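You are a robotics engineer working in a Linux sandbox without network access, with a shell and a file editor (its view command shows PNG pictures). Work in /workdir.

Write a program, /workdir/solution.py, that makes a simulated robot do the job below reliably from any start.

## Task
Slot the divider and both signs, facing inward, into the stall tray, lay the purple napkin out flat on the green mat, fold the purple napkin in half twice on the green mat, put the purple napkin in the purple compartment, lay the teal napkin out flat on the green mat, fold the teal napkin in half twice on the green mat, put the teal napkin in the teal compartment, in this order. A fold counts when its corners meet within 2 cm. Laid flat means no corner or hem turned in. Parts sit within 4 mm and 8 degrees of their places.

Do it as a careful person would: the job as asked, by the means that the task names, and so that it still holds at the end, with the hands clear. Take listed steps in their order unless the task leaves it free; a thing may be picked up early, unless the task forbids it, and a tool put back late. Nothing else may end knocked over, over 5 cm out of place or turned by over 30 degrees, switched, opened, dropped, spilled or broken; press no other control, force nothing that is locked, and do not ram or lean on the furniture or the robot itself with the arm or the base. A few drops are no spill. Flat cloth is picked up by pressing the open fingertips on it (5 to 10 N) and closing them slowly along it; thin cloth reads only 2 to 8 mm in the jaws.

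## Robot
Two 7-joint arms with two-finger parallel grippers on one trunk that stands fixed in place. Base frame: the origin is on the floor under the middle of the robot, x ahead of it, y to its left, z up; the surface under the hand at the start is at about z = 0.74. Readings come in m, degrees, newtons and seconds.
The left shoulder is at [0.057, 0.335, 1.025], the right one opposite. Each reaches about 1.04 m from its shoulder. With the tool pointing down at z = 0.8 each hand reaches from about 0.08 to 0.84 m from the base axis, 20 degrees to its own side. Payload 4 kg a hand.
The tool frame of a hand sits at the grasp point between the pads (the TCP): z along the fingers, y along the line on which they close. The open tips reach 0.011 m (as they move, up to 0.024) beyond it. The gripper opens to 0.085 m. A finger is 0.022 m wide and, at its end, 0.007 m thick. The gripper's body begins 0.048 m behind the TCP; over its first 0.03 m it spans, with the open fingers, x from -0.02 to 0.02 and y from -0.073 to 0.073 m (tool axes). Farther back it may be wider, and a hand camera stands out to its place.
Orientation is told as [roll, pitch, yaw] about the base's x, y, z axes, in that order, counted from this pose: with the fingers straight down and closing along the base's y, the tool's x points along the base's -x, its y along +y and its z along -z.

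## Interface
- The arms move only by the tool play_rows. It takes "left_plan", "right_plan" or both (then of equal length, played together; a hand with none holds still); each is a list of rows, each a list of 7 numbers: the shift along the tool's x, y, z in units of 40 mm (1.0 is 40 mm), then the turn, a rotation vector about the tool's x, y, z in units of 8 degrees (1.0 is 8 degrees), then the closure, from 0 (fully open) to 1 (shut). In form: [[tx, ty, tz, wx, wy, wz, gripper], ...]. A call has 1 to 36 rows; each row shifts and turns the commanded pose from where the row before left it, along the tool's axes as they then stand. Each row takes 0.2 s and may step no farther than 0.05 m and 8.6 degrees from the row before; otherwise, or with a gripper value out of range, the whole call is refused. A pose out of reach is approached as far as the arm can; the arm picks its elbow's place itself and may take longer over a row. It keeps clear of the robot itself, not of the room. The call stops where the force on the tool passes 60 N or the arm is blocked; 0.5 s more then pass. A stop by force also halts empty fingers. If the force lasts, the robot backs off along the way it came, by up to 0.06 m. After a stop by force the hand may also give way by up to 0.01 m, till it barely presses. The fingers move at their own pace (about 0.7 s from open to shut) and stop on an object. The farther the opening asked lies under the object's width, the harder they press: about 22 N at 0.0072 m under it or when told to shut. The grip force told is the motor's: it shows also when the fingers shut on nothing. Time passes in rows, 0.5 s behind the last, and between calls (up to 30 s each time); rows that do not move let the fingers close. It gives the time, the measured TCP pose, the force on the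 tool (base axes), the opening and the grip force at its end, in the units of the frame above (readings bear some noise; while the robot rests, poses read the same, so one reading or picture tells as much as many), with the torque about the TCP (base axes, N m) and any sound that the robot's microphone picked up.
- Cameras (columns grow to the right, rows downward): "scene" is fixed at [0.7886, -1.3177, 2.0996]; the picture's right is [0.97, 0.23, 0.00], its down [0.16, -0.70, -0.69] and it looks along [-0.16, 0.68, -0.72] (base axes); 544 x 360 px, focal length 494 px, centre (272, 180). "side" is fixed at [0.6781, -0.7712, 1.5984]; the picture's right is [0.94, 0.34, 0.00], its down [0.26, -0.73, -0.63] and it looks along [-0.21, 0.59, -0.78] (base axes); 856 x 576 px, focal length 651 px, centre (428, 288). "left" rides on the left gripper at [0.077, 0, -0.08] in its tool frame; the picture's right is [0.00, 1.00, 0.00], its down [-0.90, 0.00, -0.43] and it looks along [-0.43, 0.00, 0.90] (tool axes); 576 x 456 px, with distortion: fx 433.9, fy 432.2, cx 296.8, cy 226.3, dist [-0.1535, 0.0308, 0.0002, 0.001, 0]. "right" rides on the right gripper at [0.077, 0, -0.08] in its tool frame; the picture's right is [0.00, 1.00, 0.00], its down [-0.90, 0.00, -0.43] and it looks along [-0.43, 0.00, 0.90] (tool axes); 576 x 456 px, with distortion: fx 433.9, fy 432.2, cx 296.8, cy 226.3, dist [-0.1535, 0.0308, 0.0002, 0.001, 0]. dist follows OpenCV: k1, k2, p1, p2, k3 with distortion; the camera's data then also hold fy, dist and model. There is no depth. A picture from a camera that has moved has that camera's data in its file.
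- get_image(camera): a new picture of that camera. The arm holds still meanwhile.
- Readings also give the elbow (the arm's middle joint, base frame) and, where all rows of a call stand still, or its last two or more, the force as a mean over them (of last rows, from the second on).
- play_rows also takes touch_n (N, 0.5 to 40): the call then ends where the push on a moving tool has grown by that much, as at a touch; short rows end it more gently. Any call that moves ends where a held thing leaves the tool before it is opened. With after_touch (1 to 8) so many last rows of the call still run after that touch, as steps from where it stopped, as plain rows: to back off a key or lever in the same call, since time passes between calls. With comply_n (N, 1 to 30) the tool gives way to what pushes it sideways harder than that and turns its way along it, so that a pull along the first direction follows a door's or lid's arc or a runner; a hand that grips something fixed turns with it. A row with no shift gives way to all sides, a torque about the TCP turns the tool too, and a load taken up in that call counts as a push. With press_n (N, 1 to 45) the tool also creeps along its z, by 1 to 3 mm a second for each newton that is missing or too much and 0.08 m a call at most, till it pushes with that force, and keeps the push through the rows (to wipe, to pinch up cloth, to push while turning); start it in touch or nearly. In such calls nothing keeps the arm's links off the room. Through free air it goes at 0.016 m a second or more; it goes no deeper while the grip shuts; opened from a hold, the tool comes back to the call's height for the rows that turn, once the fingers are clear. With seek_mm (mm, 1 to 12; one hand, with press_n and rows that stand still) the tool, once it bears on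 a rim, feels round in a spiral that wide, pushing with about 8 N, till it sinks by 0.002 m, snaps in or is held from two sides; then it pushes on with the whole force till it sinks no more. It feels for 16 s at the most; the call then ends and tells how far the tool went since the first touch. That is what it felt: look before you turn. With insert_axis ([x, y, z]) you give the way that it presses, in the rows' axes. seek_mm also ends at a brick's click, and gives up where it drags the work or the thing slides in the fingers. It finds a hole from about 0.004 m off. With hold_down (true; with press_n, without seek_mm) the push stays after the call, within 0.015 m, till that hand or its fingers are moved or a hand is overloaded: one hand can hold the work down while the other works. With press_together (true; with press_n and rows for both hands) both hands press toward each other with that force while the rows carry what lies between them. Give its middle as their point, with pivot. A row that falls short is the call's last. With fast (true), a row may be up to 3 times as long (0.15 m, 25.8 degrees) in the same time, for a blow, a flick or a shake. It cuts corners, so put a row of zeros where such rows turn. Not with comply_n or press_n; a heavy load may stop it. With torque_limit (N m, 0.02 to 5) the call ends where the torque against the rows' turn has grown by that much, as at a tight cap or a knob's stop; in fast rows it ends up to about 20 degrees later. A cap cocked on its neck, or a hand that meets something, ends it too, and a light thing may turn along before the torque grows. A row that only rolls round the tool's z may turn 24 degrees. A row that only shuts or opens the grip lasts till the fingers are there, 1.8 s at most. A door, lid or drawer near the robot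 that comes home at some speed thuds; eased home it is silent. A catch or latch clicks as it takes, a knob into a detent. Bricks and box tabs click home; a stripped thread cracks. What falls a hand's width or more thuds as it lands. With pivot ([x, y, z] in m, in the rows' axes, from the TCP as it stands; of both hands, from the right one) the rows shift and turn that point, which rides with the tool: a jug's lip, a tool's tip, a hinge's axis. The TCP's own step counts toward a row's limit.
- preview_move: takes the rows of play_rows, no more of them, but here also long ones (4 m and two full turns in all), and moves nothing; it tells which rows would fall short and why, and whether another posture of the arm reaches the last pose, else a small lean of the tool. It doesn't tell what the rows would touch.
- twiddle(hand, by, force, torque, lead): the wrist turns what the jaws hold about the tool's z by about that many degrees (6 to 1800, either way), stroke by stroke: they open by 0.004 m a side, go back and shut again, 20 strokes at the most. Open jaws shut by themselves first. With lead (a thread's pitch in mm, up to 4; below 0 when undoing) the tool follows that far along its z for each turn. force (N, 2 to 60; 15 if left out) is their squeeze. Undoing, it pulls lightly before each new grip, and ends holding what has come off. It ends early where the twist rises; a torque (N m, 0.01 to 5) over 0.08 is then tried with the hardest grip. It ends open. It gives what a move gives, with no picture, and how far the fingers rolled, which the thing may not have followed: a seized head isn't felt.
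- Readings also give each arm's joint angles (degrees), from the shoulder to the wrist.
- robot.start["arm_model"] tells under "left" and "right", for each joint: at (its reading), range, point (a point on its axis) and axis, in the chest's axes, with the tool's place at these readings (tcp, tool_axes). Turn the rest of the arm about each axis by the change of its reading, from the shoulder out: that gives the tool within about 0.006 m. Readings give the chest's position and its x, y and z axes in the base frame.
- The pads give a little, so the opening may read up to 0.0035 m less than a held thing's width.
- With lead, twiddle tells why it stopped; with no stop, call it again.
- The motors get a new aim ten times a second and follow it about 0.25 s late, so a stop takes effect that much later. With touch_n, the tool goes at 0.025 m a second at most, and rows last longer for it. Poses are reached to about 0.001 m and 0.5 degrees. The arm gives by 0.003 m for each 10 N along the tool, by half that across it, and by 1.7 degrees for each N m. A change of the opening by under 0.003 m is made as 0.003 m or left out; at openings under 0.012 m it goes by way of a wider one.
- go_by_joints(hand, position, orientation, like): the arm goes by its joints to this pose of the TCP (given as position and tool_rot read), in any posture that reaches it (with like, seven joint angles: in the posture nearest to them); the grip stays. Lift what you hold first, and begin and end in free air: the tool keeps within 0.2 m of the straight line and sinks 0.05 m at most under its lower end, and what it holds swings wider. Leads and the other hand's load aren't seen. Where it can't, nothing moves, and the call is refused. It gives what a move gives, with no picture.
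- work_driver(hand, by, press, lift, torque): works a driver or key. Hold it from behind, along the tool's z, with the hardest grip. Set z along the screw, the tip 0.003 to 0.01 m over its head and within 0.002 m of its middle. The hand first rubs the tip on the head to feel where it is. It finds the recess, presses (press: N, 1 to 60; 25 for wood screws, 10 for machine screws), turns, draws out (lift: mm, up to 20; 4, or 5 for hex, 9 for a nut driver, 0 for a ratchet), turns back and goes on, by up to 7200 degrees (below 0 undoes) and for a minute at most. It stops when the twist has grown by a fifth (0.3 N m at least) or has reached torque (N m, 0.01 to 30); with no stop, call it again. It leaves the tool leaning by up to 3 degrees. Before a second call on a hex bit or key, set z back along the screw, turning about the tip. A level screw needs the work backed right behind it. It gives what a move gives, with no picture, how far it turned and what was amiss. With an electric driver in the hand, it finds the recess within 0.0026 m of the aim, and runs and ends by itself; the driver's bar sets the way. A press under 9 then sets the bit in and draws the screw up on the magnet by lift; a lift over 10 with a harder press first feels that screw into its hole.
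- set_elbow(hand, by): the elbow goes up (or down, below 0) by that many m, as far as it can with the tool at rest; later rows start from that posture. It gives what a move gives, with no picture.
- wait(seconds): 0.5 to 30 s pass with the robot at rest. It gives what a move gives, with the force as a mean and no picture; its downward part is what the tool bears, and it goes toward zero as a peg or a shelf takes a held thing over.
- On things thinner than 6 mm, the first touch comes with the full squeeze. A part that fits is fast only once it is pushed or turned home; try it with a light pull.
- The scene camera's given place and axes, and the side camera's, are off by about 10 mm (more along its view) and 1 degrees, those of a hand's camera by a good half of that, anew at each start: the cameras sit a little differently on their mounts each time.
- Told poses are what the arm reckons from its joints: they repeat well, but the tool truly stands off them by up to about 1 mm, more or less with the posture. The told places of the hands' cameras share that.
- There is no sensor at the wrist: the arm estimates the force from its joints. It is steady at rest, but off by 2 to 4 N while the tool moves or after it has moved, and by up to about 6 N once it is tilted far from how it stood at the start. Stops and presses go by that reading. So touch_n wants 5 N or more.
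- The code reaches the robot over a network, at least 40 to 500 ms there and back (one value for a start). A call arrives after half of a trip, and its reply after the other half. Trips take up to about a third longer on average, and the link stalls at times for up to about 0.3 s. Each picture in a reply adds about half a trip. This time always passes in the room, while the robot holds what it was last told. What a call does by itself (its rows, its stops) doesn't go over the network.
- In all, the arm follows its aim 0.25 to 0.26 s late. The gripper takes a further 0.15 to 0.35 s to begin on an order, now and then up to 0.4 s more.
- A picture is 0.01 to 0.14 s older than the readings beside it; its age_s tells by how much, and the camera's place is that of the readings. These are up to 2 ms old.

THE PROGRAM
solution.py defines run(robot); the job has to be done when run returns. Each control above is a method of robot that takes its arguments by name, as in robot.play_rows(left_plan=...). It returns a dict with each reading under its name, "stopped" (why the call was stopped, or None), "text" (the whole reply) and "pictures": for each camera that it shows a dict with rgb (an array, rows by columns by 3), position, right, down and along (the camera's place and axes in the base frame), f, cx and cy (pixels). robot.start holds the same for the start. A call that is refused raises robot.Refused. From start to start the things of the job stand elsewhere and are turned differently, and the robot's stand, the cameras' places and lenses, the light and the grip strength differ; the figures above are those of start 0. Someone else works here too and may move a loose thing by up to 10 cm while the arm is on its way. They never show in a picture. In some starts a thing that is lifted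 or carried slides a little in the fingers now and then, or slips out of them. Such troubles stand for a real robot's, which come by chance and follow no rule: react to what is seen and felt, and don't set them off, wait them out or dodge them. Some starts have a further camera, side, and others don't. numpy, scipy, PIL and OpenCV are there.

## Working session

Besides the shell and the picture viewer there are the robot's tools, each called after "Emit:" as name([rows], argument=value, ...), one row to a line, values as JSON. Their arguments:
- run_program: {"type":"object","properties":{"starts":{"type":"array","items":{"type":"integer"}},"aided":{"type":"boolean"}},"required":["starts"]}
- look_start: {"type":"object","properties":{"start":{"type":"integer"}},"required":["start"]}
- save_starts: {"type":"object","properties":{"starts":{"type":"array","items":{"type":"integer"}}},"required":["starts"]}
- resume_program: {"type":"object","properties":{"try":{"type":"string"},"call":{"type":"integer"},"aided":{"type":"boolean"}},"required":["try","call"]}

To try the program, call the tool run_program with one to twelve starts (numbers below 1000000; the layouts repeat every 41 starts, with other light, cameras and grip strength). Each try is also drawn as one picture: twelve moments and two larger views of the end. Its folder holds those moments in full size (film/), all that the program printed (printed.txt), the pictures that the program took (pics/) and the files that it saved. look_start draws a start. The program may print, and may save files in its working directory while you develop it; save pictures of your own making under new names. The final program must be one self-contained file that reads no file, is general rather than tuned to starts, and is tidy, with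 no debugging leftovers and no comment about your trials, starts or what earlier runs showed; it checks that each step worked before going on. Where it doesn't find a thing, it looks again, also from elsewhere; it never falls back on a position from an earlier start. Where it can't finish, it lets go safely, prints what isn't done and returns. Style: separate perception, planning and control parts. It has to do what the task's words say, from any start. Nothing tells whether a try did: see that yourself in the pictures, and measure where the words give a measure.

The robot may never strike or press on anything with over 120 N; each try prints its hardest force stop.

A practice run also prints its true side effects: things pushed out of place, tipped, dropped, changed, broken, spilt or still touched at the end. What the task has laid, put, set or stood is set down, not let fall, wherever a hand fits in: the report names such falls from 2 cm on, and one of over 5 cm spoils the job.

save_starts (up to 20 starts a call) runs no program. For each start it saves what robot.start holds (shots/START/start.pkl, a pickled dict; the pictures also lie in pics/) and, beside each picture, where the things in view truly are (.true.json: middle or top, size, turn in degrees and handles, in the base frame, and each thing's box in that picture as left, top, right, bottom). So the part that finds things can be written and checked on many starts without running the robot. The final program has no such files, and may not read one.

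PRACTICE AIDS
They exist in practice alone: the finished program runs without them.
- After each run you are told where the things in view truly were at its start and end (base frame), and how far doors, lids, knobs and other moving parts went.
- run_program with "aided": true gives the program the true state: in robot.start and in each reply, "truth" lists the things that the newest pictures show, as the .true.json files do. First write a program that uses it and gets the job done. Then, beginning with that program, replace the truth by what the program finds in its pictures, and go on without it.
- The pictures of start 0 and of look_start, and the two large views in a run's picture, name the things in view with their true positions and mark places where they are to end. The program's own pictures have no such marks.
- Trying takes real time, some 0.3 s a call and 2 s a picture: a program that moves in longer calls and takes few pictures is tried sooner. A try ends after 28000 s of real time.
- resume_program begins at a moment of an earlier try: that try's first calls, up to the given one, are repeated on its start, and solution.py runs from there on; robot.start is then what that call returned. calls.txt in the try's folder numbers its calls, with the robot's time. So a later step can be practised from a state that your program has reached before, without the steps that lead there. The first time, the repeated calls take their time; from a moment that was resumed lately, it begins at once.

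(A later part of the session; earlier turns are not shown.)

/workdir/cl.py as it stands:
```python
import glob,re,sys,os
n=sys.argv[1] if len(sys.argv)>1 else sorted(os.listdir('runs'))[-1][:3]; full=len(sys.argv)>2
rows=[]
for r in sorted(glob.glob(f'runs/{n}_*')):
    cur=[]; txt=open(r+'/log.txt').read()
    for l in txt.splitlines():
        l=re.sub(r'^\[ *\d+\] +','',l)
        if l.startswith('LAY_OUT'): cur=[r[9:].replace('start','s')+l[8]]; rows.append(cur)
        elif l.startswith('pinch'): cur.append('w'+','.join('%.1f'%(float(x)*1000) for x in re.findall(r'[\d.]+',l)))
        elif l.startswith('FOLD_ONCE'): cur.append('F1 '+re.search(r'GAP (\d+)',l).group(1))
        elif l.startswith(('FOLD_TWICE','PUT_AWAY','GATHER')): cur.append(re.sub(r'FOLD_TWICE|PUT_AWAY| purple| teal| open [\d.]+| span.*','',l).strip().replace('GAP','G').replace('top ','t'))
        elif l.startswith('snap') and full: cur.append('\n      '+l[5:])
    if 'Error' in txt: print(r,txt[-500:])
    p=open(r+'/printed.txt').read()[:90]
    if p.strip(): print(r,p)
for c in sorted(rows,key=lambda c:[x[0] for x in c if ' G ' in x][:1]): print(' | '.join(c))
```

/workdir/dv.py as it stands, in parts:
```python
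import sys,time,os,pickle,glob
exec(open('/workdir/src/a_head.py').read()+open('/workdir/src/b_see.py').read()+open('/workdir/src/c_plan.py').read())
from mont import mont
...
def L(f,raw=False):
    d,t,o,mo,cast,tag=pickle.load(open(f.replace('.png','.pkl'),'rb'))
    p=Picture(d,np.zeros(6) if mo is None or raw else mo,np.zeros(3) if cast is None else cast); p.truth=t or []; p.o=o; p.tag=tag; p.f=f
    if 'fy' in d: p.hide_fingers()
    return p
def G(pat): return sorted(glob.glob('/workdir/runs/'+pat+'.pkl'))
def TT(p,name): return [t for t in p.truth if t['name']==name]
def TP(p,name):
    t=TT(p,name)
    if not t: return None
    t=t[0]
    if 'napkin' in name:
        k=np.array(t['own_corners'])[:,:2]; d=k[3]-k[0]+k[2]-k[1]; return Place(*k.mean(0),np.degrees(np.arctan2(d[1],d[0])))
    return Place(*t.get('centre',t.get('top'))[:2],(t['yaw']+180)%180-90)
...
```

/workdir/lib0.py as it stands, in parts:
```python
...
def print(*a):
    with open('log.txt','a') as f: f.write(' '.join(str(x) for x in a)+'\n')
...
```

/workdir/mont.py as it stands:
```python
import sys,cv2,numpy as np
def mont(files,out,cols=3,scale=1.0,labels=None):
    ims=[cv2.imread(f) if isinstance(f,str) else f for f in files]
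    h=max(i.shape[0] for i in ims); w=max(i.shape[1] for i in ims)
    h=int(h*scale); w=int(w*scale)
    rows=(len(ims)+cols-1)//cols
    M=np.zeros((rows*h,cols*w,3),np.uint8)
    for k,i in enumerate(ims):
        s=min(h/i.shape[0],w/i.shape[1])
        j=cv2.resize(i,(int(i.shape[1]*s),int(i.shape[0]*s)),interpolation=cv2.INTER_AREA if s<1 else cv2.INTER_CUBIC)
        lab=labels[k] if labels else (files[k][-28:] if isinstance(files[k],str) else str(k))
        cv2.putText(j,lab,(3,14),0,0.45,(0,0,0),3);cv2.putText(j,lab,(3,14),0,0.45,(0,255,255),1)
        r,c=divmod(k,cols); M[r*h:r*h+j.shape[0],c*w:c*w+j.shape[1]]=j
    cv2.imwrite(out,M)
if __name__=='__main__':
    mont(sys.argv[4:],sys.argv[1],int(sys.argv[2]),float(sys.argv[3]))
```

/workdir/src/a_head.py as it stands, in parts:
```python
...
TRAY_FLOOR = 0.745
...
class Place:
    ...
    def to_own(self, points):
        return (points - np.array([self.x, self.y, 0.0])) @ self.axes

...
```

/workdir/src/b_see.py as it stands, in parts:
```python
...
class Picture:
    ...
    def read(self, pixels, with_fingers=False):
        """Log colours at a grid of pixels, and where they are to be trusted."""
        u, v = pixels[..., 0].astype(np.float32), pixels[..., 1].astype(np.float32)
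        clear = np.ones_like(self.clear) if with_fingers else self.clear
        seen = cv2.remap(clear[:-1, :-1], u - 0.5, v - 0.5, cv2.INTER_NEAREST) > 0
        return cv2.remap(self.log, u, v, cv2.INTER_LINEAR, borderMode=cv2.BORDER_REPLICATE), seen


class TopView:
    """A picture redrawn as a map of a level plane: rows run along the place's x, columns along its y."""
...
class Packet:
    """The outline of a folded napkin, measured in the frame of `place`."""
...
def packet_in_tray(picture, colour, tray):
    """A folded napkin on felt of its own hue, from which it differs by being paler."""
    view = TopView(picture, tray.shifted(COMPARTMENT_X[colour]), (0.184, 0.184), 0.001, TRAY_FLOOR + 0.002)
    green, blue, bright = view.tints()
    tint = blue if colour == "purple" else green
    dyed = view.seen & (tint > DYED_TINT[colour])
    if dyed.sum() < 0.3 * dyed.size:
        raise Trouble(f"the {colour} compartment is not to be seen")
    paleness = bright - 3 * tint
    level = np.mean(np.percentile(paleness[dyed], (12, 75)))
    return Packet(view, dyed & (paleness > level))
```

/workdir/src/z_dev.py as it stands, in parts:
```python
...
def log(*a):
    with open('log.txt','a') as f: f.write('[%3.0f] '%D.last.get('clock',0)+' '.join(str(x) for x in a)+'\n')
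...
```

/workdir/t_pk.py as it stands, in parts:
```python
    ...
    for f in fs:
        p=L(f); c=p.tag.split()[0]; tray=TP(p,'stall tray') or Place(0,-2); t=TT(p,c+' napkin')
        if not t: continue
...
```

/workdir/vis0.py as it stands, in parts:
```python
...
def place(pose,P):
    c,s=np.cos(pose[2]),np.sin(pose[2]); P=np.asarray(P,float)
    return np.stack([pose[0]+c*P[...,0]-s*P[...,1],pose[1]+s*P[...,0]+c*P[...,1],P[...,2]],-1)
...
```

```bash
cd /workdir && python - <<'E'
s=open('src/b_see.py').read()
s=s.replace('''    return Packet(view, dyed & (paleness > level))''','''    pale = cv2.morphologyEx((dyed & (paleness > level)).astype(np.uint8), cv2.MORPH_OPEN, np.ones((2, 2), np.uint8))
    return Packet(view, cv2.morphologyEx(pale, cv2.MORPH_CLOSE, cv2.getStructuringElement(cv2.MORPH_ELLIPSE, (9, 9))))''')
open('src/b_see.py','w').write(s)
E
python t_pk.py
```

```text
tray 177 mean [18.4 22.5  0.9  1.7  7.2] sd [19.5 12.   9.3  4.7  7.8] p2/98 [[-11.6  -6.4  -3.2]
 [ 13.5  12.3  30.7]]
  true 0 10 21 seen [ 1.4  2.4  6.7 11.6 12.4]
  true 10 15 43 seen [ 1.4  1.6  7.3 15.1 29.2]
  true 15 20 24 seen [ 1.4  2.5 15.  20.6 95.2]
  true 20 25 24 seen [ 1.4  4.1 20.1 25.3 26.6]
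  true 25 35 38 seen [ 1.4  1.4 25.6 32.6 35.1]
  true 35 60 27 seen [  3.3   4.9  41.1  75.3 141.9]
mat 215 mean [14.  18.1 -0.1  1.5  6.3] sd [10.2 11.   3.8  3.8  7.1] p2/98 [[-10.   -2.7  -1.2]
 [  9.1  15.   28.6]]
  true 0 10 49 seen [ 2.4  3.5  6.7 10.8 12.3]
  true 10 15 59 seen [ 1.4  4.  10.4 15.8 17.7]
  true 15 20 41 seen [ 2.4  5.  17.8 21.1 22.8]
  true 20 25 23 seen [ 2.8  4.5 20.6 24.2 26.2]
  true 25 35 22 seen [ 1.4  2.5 18.4 29.2 35. ]
  true 35 60 21 seen [ 2.4  5.2 36.4 50.2 57. ]
```

View /workdir/v/a.png

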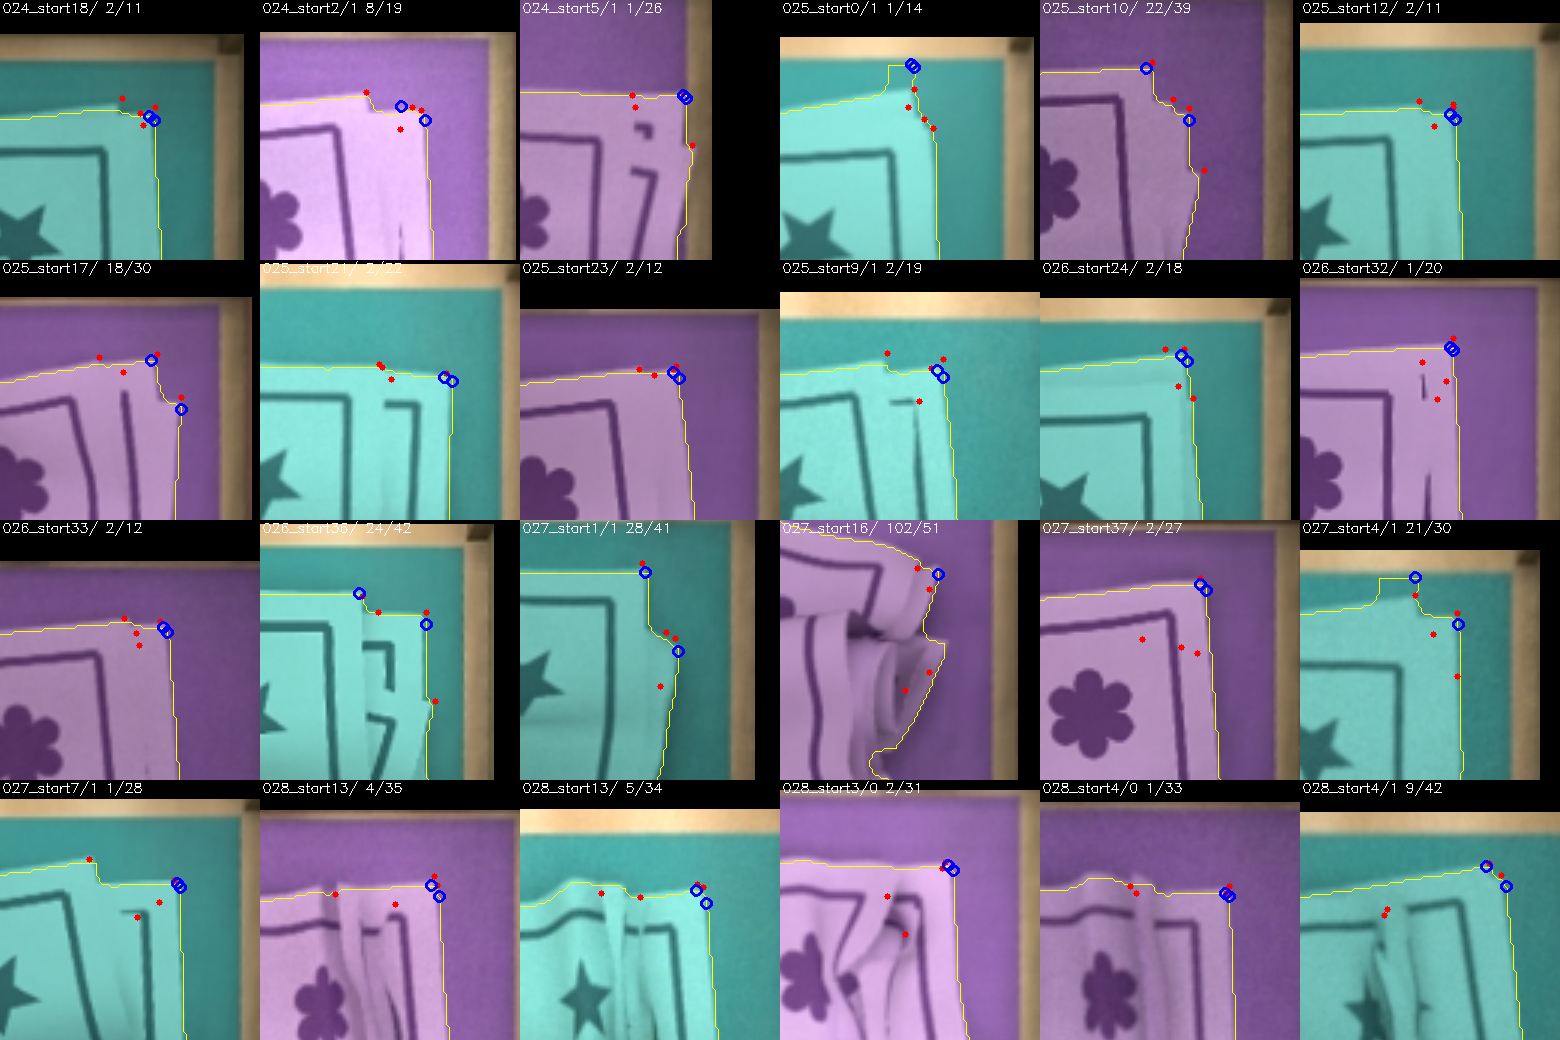

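```bash
cd /workdir; ls v*.py; python cl.py 033; cat stat1.py
```

```text
v25.py
v26.py
v27.py
v28.py
v29.py
v30.py
v31.py
v32.py
v33.py
var.py
vc.py
vis0.py
runs/033_start7 Stopped: -0.2569202492424716 is not a number from 0 to 1. Not done: put the purple napkin 
s1p | w1.7,1.7 | F1 3 | w2.0 | S30 (1,1,1) (-3,-5,0) (-2,1,0) (3,1,1) t21 G 9 | w2.0 | b (-2,-3,6) (0,-2,5) (0,7,5) (2,-2,6) t26 G 10
s15p | w1.6,1.6 | F1 1 | w2.0 | S30 (-11,-3,0) (14,2,0) (3,3,0) (-7,-3,0) t32 G 26 | w2.0 | b (-10,-7,6) (14,6,5) (0,2,5) (-3,-2,6) t32 G 28
s18t | w1.6,1.6 | F1 2 | w2.0 | S42 (-11,-1,24) (5,0,4) (12,9,9) (-5,-9,16) t33 G 30 | w1.6 | b (-1,2,19) (-1,-1,14) (3,9,14) (-1,-9,19) t41 G 20 | GATHER 2 (0,3,14) (-2,0,6) (3,1,6) (-1,-4,11) t27 G 8
s2t | w1.6,1.6 | F1 4 | w2.0 | S42 (-2,0,1) (-3,-3,0) (1,2,1) (4,0,1) t25 G 8 | w2.0 | b (-10,3,12) (29,-7,5) (-15,0,5) (-3,4,6) t26 G 45 | GATHER 2 (-11,2,9) (29,-1,5) (-14,-1,5) (-4,0,5) t27 G 43
s4p | w1.5,1.5 | F1 2 | w2.5 | S30 (-3,-2,2) (0,-2,0) (0,4,1) (4,0,1) t18 G 8 | w1.9 | b (-5,-1,6) (3,-1,5) (-3,3,6) (5,0,6) t27 G 10 | GATHER 3 (-4,2,12) (10,-3,5) (-6,3,7) (0,-2,10) t29 G 17
s5t | w2.0,1.6 | F1 4 | w2.0 | S42 (-7,-2,2) (2,0,0) (7,6,1) (-2,-4,1) t26 G 17 | w2.0 | b (-8,-7,7) (2,0,5) (5,10,6) (0,-3,6) t28 G 22 | GATHER 1 (0,0,5) (0,-2,5) (-1,4,17) (1,-2,10) t28 G 13
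s7p | w1.7,1.9 | F1 6 | w1.7 | S30 (-18,-14,5) (-18,-12,0) (8,5,0) (27,20,10) t32 G 58 | w1.7 | b (-47,-35,17) (-28,-35,5) (18,33,36) (57,36,36) t47 G 128
s8t | w1.4,1.4 | F1 2 | w2.5 | S42 (-7,-2,1) (3,-1,0) (7,6,1) (-3,-2,1) t25 G 18 | w2.2 | b (-3,-4,6) (0,-2,5) (2,6,5) (2,0,6) t30 G 11 | GATHER 3 (-3,-1,5) (-1,-3,5) (0,4,5) (4,1,9) t30 G 9
s1t | w2.0,1.7 | F1 3 | w2.0 | T30 (-4,-3,1) (10,0,0) (-3,2,0) (-2,1,1) t26 G 15 | w2.0 | b (-11,-14,6) (11,1,5) (-2,5,5) (1,6,6) t35 G 28 | GATHER 2 (-11,-1,17) (12,0,5) (-1,0,8) (0,2,5) t39 G 26
s13p | w1.6,2.0 | F1 3 | w2.0 | T42 (-3,-3,2) (-1,-2,0) (3,6,0) (0,0,1) t26 G 12 | w2.0 | b (-6,-7,7) (2,-1,5) (3,7,5) (1,1,6) t29 G 17 | GATHER 1 (-1,-3,7) (-2,-3,5) (0,5,11) (3,1,16) t29 G 12
s15t | w1.6,2.0 | F1 7 | w2.0 | T30 (-3,0,1) (4,-2,0) (0,0,1) (-1,1,1) t25 G 8 | w2.0 | b (-5,-4,7) (4,0,5) (-1,0,6) (1,3,6) t26 G 10 | GATHER 2 (-5,-1,13) (5,2,5) (0,-4,5) (0,3,5) t26 G 13
s3p | w1.5,1.5 | F1 5 | w2.0 | T42 (-5,-6,2) (1,1,0) (5,8,0) (-1,-2,1) t26 G 18 | w2.0 | b (-9,-12,6) (4,4,5) (4,8,6) (0,0,6) t34 G 25
s37p | w1.6,1.9 | F1 2 | w1.9 | T42 (-6,-4,2) (3,-1,0) (4,5,0) (-1,1,1) t27 G 14 | w1.9 | b (-10,-13,6) (0,-5,5) (3,9,5) (6,9,6) t30 G 28
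s4t | w1.9,1.9 | F1 4 | w1.9 | T30 (-5,-1,2) (0,-3,0) (4,2,1) (1,2,1) t23 G 9 | w1.9 | b (-7,-6,7) (3,2,5) (0,1,5) (3,3,6) t29 G 14 | GATHER 1 (-6,-1,13) (1,0,5) (2,0,5) (3,0,6) t28 G 12
s6p | w2.1,1.6 | F1 2 | w2.1 | T42 (-11,-13,1) (4,3,0) (3,7,1) (2,2,1) t23 G 25 | w2.1 | b (-14,-17,6) (5,4,5) (3,7,6) (6,6,6) t29 G 31
s13t | w2.0,2.0 | F1 2 | w2.0 | U42 (-4,-3,2) (4,0,0) (-2,1,1) (1,0,1) t20 G 10 | w1.6 | b (-10,-11,6) (1,-2,5) (0,6,5) (10,7,6) t29 G 27 | GATHER 2 (-10,-1,18) (4,-2,5) (-1,1,5) (7,2,9) t28 G 19
s18p | w1.6,2.4 | F1 3 | w2.0 | U30 (-5,-2,2) (3,-3,0) (3,3,1) (0,2,1) t24 G 10 | w1.6 | b (-21,-21,5) (1,-7,5) (13,15,5) (5,12,5) t39 G 50 | GATHER 3 (-13,-7,7) (6,-6,5) (7,9,5) (0,4,6) t34 G 26
s2p | w2.0,1.6 | F1 1 | w2.0 | U30 (-7,-5,2) (1,-1,0) (4,5,1) (2,2,2) t21 G 16 | w2.0 | b (-9,-9,6) (3,0,5) (1,4,6) (3,3,6) t29 G 18
s3t | w1.5,1.5 | F1 1 | w2.5 | U42 (-3,-3,2) (1,0,0) (2,2,0) (0,1,1) t17 G 8 | w1.5 | b (-6,-8,7) (2,0,5) (1,4,6) (3,3,6) t31 G 15 | GATHER 1 (-4,0,8) (2,-8,5) (0,3,5) (2,3,5) t30 G 12
s37t | w1.9,1.6 | F1 2 | w2.4 | U42 (-5,-2,2) (3,0,0) (0,0,0) (2,1,1) t17 G 8 | w1.9 | b (-9,-10,7) (4,4,5) (-1,0,5) (6,4,6) t27 G 21 | GATHER 1 (-1,0,8) (0,0,5) (-2,0,7) (4,1,6) t27 G 7
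s5p | w1.6,2.8 | F1 4 | w2.0 | U30 (-8,-5,0) (-1,-2,0) (1,3,0) (9,5,1) t21 G 21 | w2.0 | b (-8,-8,5) (-1,0,5) (0,3,5) (9,6,6) t29 G 23 | GATHER 2 (-9,2,13) (-1,2,8) (2,-7,9) (8,4,5) t29 G 18
s6t | w1.6,1.6 | F1 6 | w2.3 | U42 (0,-2,2) (0,-1,0) (1,5,1) (-2,-2,1) t28 G 8 | w2.1 | b (-4,-8,7) (4,0,5) (3,8,6) (-2,-1,6) t31 G 18 | GATHER 3 (-2,-4,6) (1,-3,8) (2,9,12) (-2,-2,6) t31 G 15
s8p | w1.4,1.4 | F1 3 | w2.5 | U30 (-5,-2,2) (4,0,0) (0,1,1) (1,0,1) t17 G 9 | w2.2 | b (-3,-2,7) (3,1,5) (-2,0,5) (2,1,6) t25 G 7 | GATHER 1 (-5,2,14) (2,-1,5) (0,-1,5) (2,0,5) t24 G 12
import glob,re,sys,numpy as np,collections
np.set_printoptions(suppress=True,precision=0,linewidth=200)
def K(l):
    k=np.array([[int(x) for x in m] for m in re.findall(r'\((-?\d+),(-?\d+),(-?\d+)\)',l)])[:4].astype(float); return k-k.mean(0)
def G(k): return np.linalg.norm(k[:,None]-k[None],axis=2).max()
def comp(k): return np.r_[(k[0]-k[1])[:2],(k[3]-k[0])[:2],(k[2]-k[1])[:2]]
F=collections.defaultdict(list); S=collections.defaultdict(list)
for n in sys.argv[1:]:
  for r in sorted(glob.glob(f'runs/{n}_*')):
    a=None
    for l in open(r+'/log.txt'):
        if 'FOLD_TWICE' in l:
            a=K(l) if '(' in l else None; va=l.split('FOLD_TWICE')[1].split()[0]
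            if a is not None and G(a)<200: F[n+va[:3]].append(np.r_[comp(a),G(a)])
        if 'PUT_AWAY' in l and a is not None and G(a)<26:
            d=K(l); S[n+l.split('PUT_AWAY')[1].split()[0][:3]].append(np.r_[comp(d)-comp(a),G(a),G(d)])
print('fold2: c0-c1, c3-c0, c2-c1 (median | mad-sd)')
for k,v in sorted(F.items()):
    v=np.array(v); g=v[v[:,-1]<30]
    if len(g): print(k,g[:,:6].mean(0),g[:,:6].std(0),np.sort(v[:,-1]))
print('stow adds')
for k,v in sorted(S.items()):
    v=np.array(v); g=v[v[:,-1]<36]
    if len(g): print(k,g[:,:6].mean(0),g[:,:6].std(0),' '.join('%d>%d'%tuple(x) for x in v[:,-2:]))
```

```bash
cd /workdir && cat > t_pk2.py <<'E'
from dv import *
ims=[]
for f in G(sys.argv[1]):
    p=L(f); c=p.tag.split()[0]; tray=TP(p,'stall tray'); t=TT(p,c+' napkin')
    if not t or not tray: continue
    try: pk=packet_in_tray(p,c,tray)
    except Trouble: continue
    m=pk.mask; v=pk.view; k=v.place.to_own(np.array(t[0]['own_corners']))*1000
    print(f[14:27],c[0],'x',np.round(v.xs[m.any(1)][[0,-1]]*1000),'y',np.round(v.ys[m.any(0)][[0,-1]]*1000),'corners x %.0f..%.0f y %.0f..%.0f'%(k[:,0].min(),k[:,0].max(),k[:,1].min(),k[:,1].max()))
    v=TopView(p,v.place,(0.22,0.22),0.00085,TRAY_FLOOR); im=np.clip(np.exp(v.log[...,::-1])-15,0,255).astype(np.uint8)
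    for q in k/1000: cv2.circle(im,(int((q[1]-v.ys[0])/v.cell),int((q[0]-v.xs[0])/v.cell)),2,(0,0,255),-1)
    cv2.putText(im,f[14:30],(2,12),0,0.45,(255,255,255)); ims.append(im)
ims=ims[:24]; ims+=[ims[0]*0]*(-len(ims)%6); cv2.imwrite('v/a.png',np.vstack([np.hstack(ims[i:i+6]) for i in range(0,len(ims),6)]))
E
python t_pk2.py '033*/*ri_put_away*'
```

```text
033_start1/08 p x [-70.  61.] y [-78.  64.] corners x -73..-68 y 40..50
033_start1/15 t x [-71.  66.] y [-72.  63.] corners x -74..-51 y 39..60
033_start13/0 p x [-71.  71.] y [-76.  62.] corners x -73..-63 y 42..56
033_start13/1 t x [-65.  73.] y [-78.  62.] corners x -68..-47 y 44..62
033_start15/0 p x [-70.  75.] y [-76.  59.] corners x -71..-46 y 42..56
033_start15/1 t x [-69.  69.] y [-79.  65.] corners x -69..-59 y 53..61
033_start18/0 p x [-76.  70.] y [-76.  76.] corners x -80..-45 y 41..77
033_start18/1 t x [-71.  70.] y [-77.  63.] corners x -59..-54 y 42..61
033_start2/08 p x [-67.  75.] y [-78.  59.] corners x -68..-55 y 44..58
033_start2/16 t x [-73.  69.] y [-76.  65.] corners x -75..-30 y 36..48
033_start3/08 p x [-75.  68.] y [-72.  62.] corners x -76..-62 y 38..59
033_start3/15 t x [-74.  72.] y [-77.  65.] corners x -75..-66 y 39..52
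033_start37/0 p x [-72.  68.] y [-77.  69.] corners x -76..-59 y 45..68
033_start37/1 t x [-70.  72.] y [-77.  59.] corners x -74..-58 y 39..54
033_start4/08 p x [-72.  70.] y [-82.  65.] corners x -73..-63 y 45..50
033_start4/16 t x [-67.  71.] y [-74.  61.] corners x -64..-53 y 52..61
033_start5/08 p x [-70.  69.] y [-81.  61.] corners x -74..-56 y 38..53
033_start5/16 t x [-71.  74.] y [-80.  59.] corners x -75..-61 y 36..54
033_start6/08 p x [-74.  75.] y [-74.  62.] corners x -75..-54 y 36..61
033_start6/15 t x [-69.  70.] y [-80.  62.] corners x -70..-61 y 41..58
033_start7/08 p x [-76.  85.] y [-83.  92.] corners x -72..33 y 43..115
033_start8/08 p x [-66.  73.] y [-78.  58.] corners x -63..-57 y 54..57
033_start8/16 t x [-67.  77.] y [-77.  56.] corners x -67..-61 y 44..54
```

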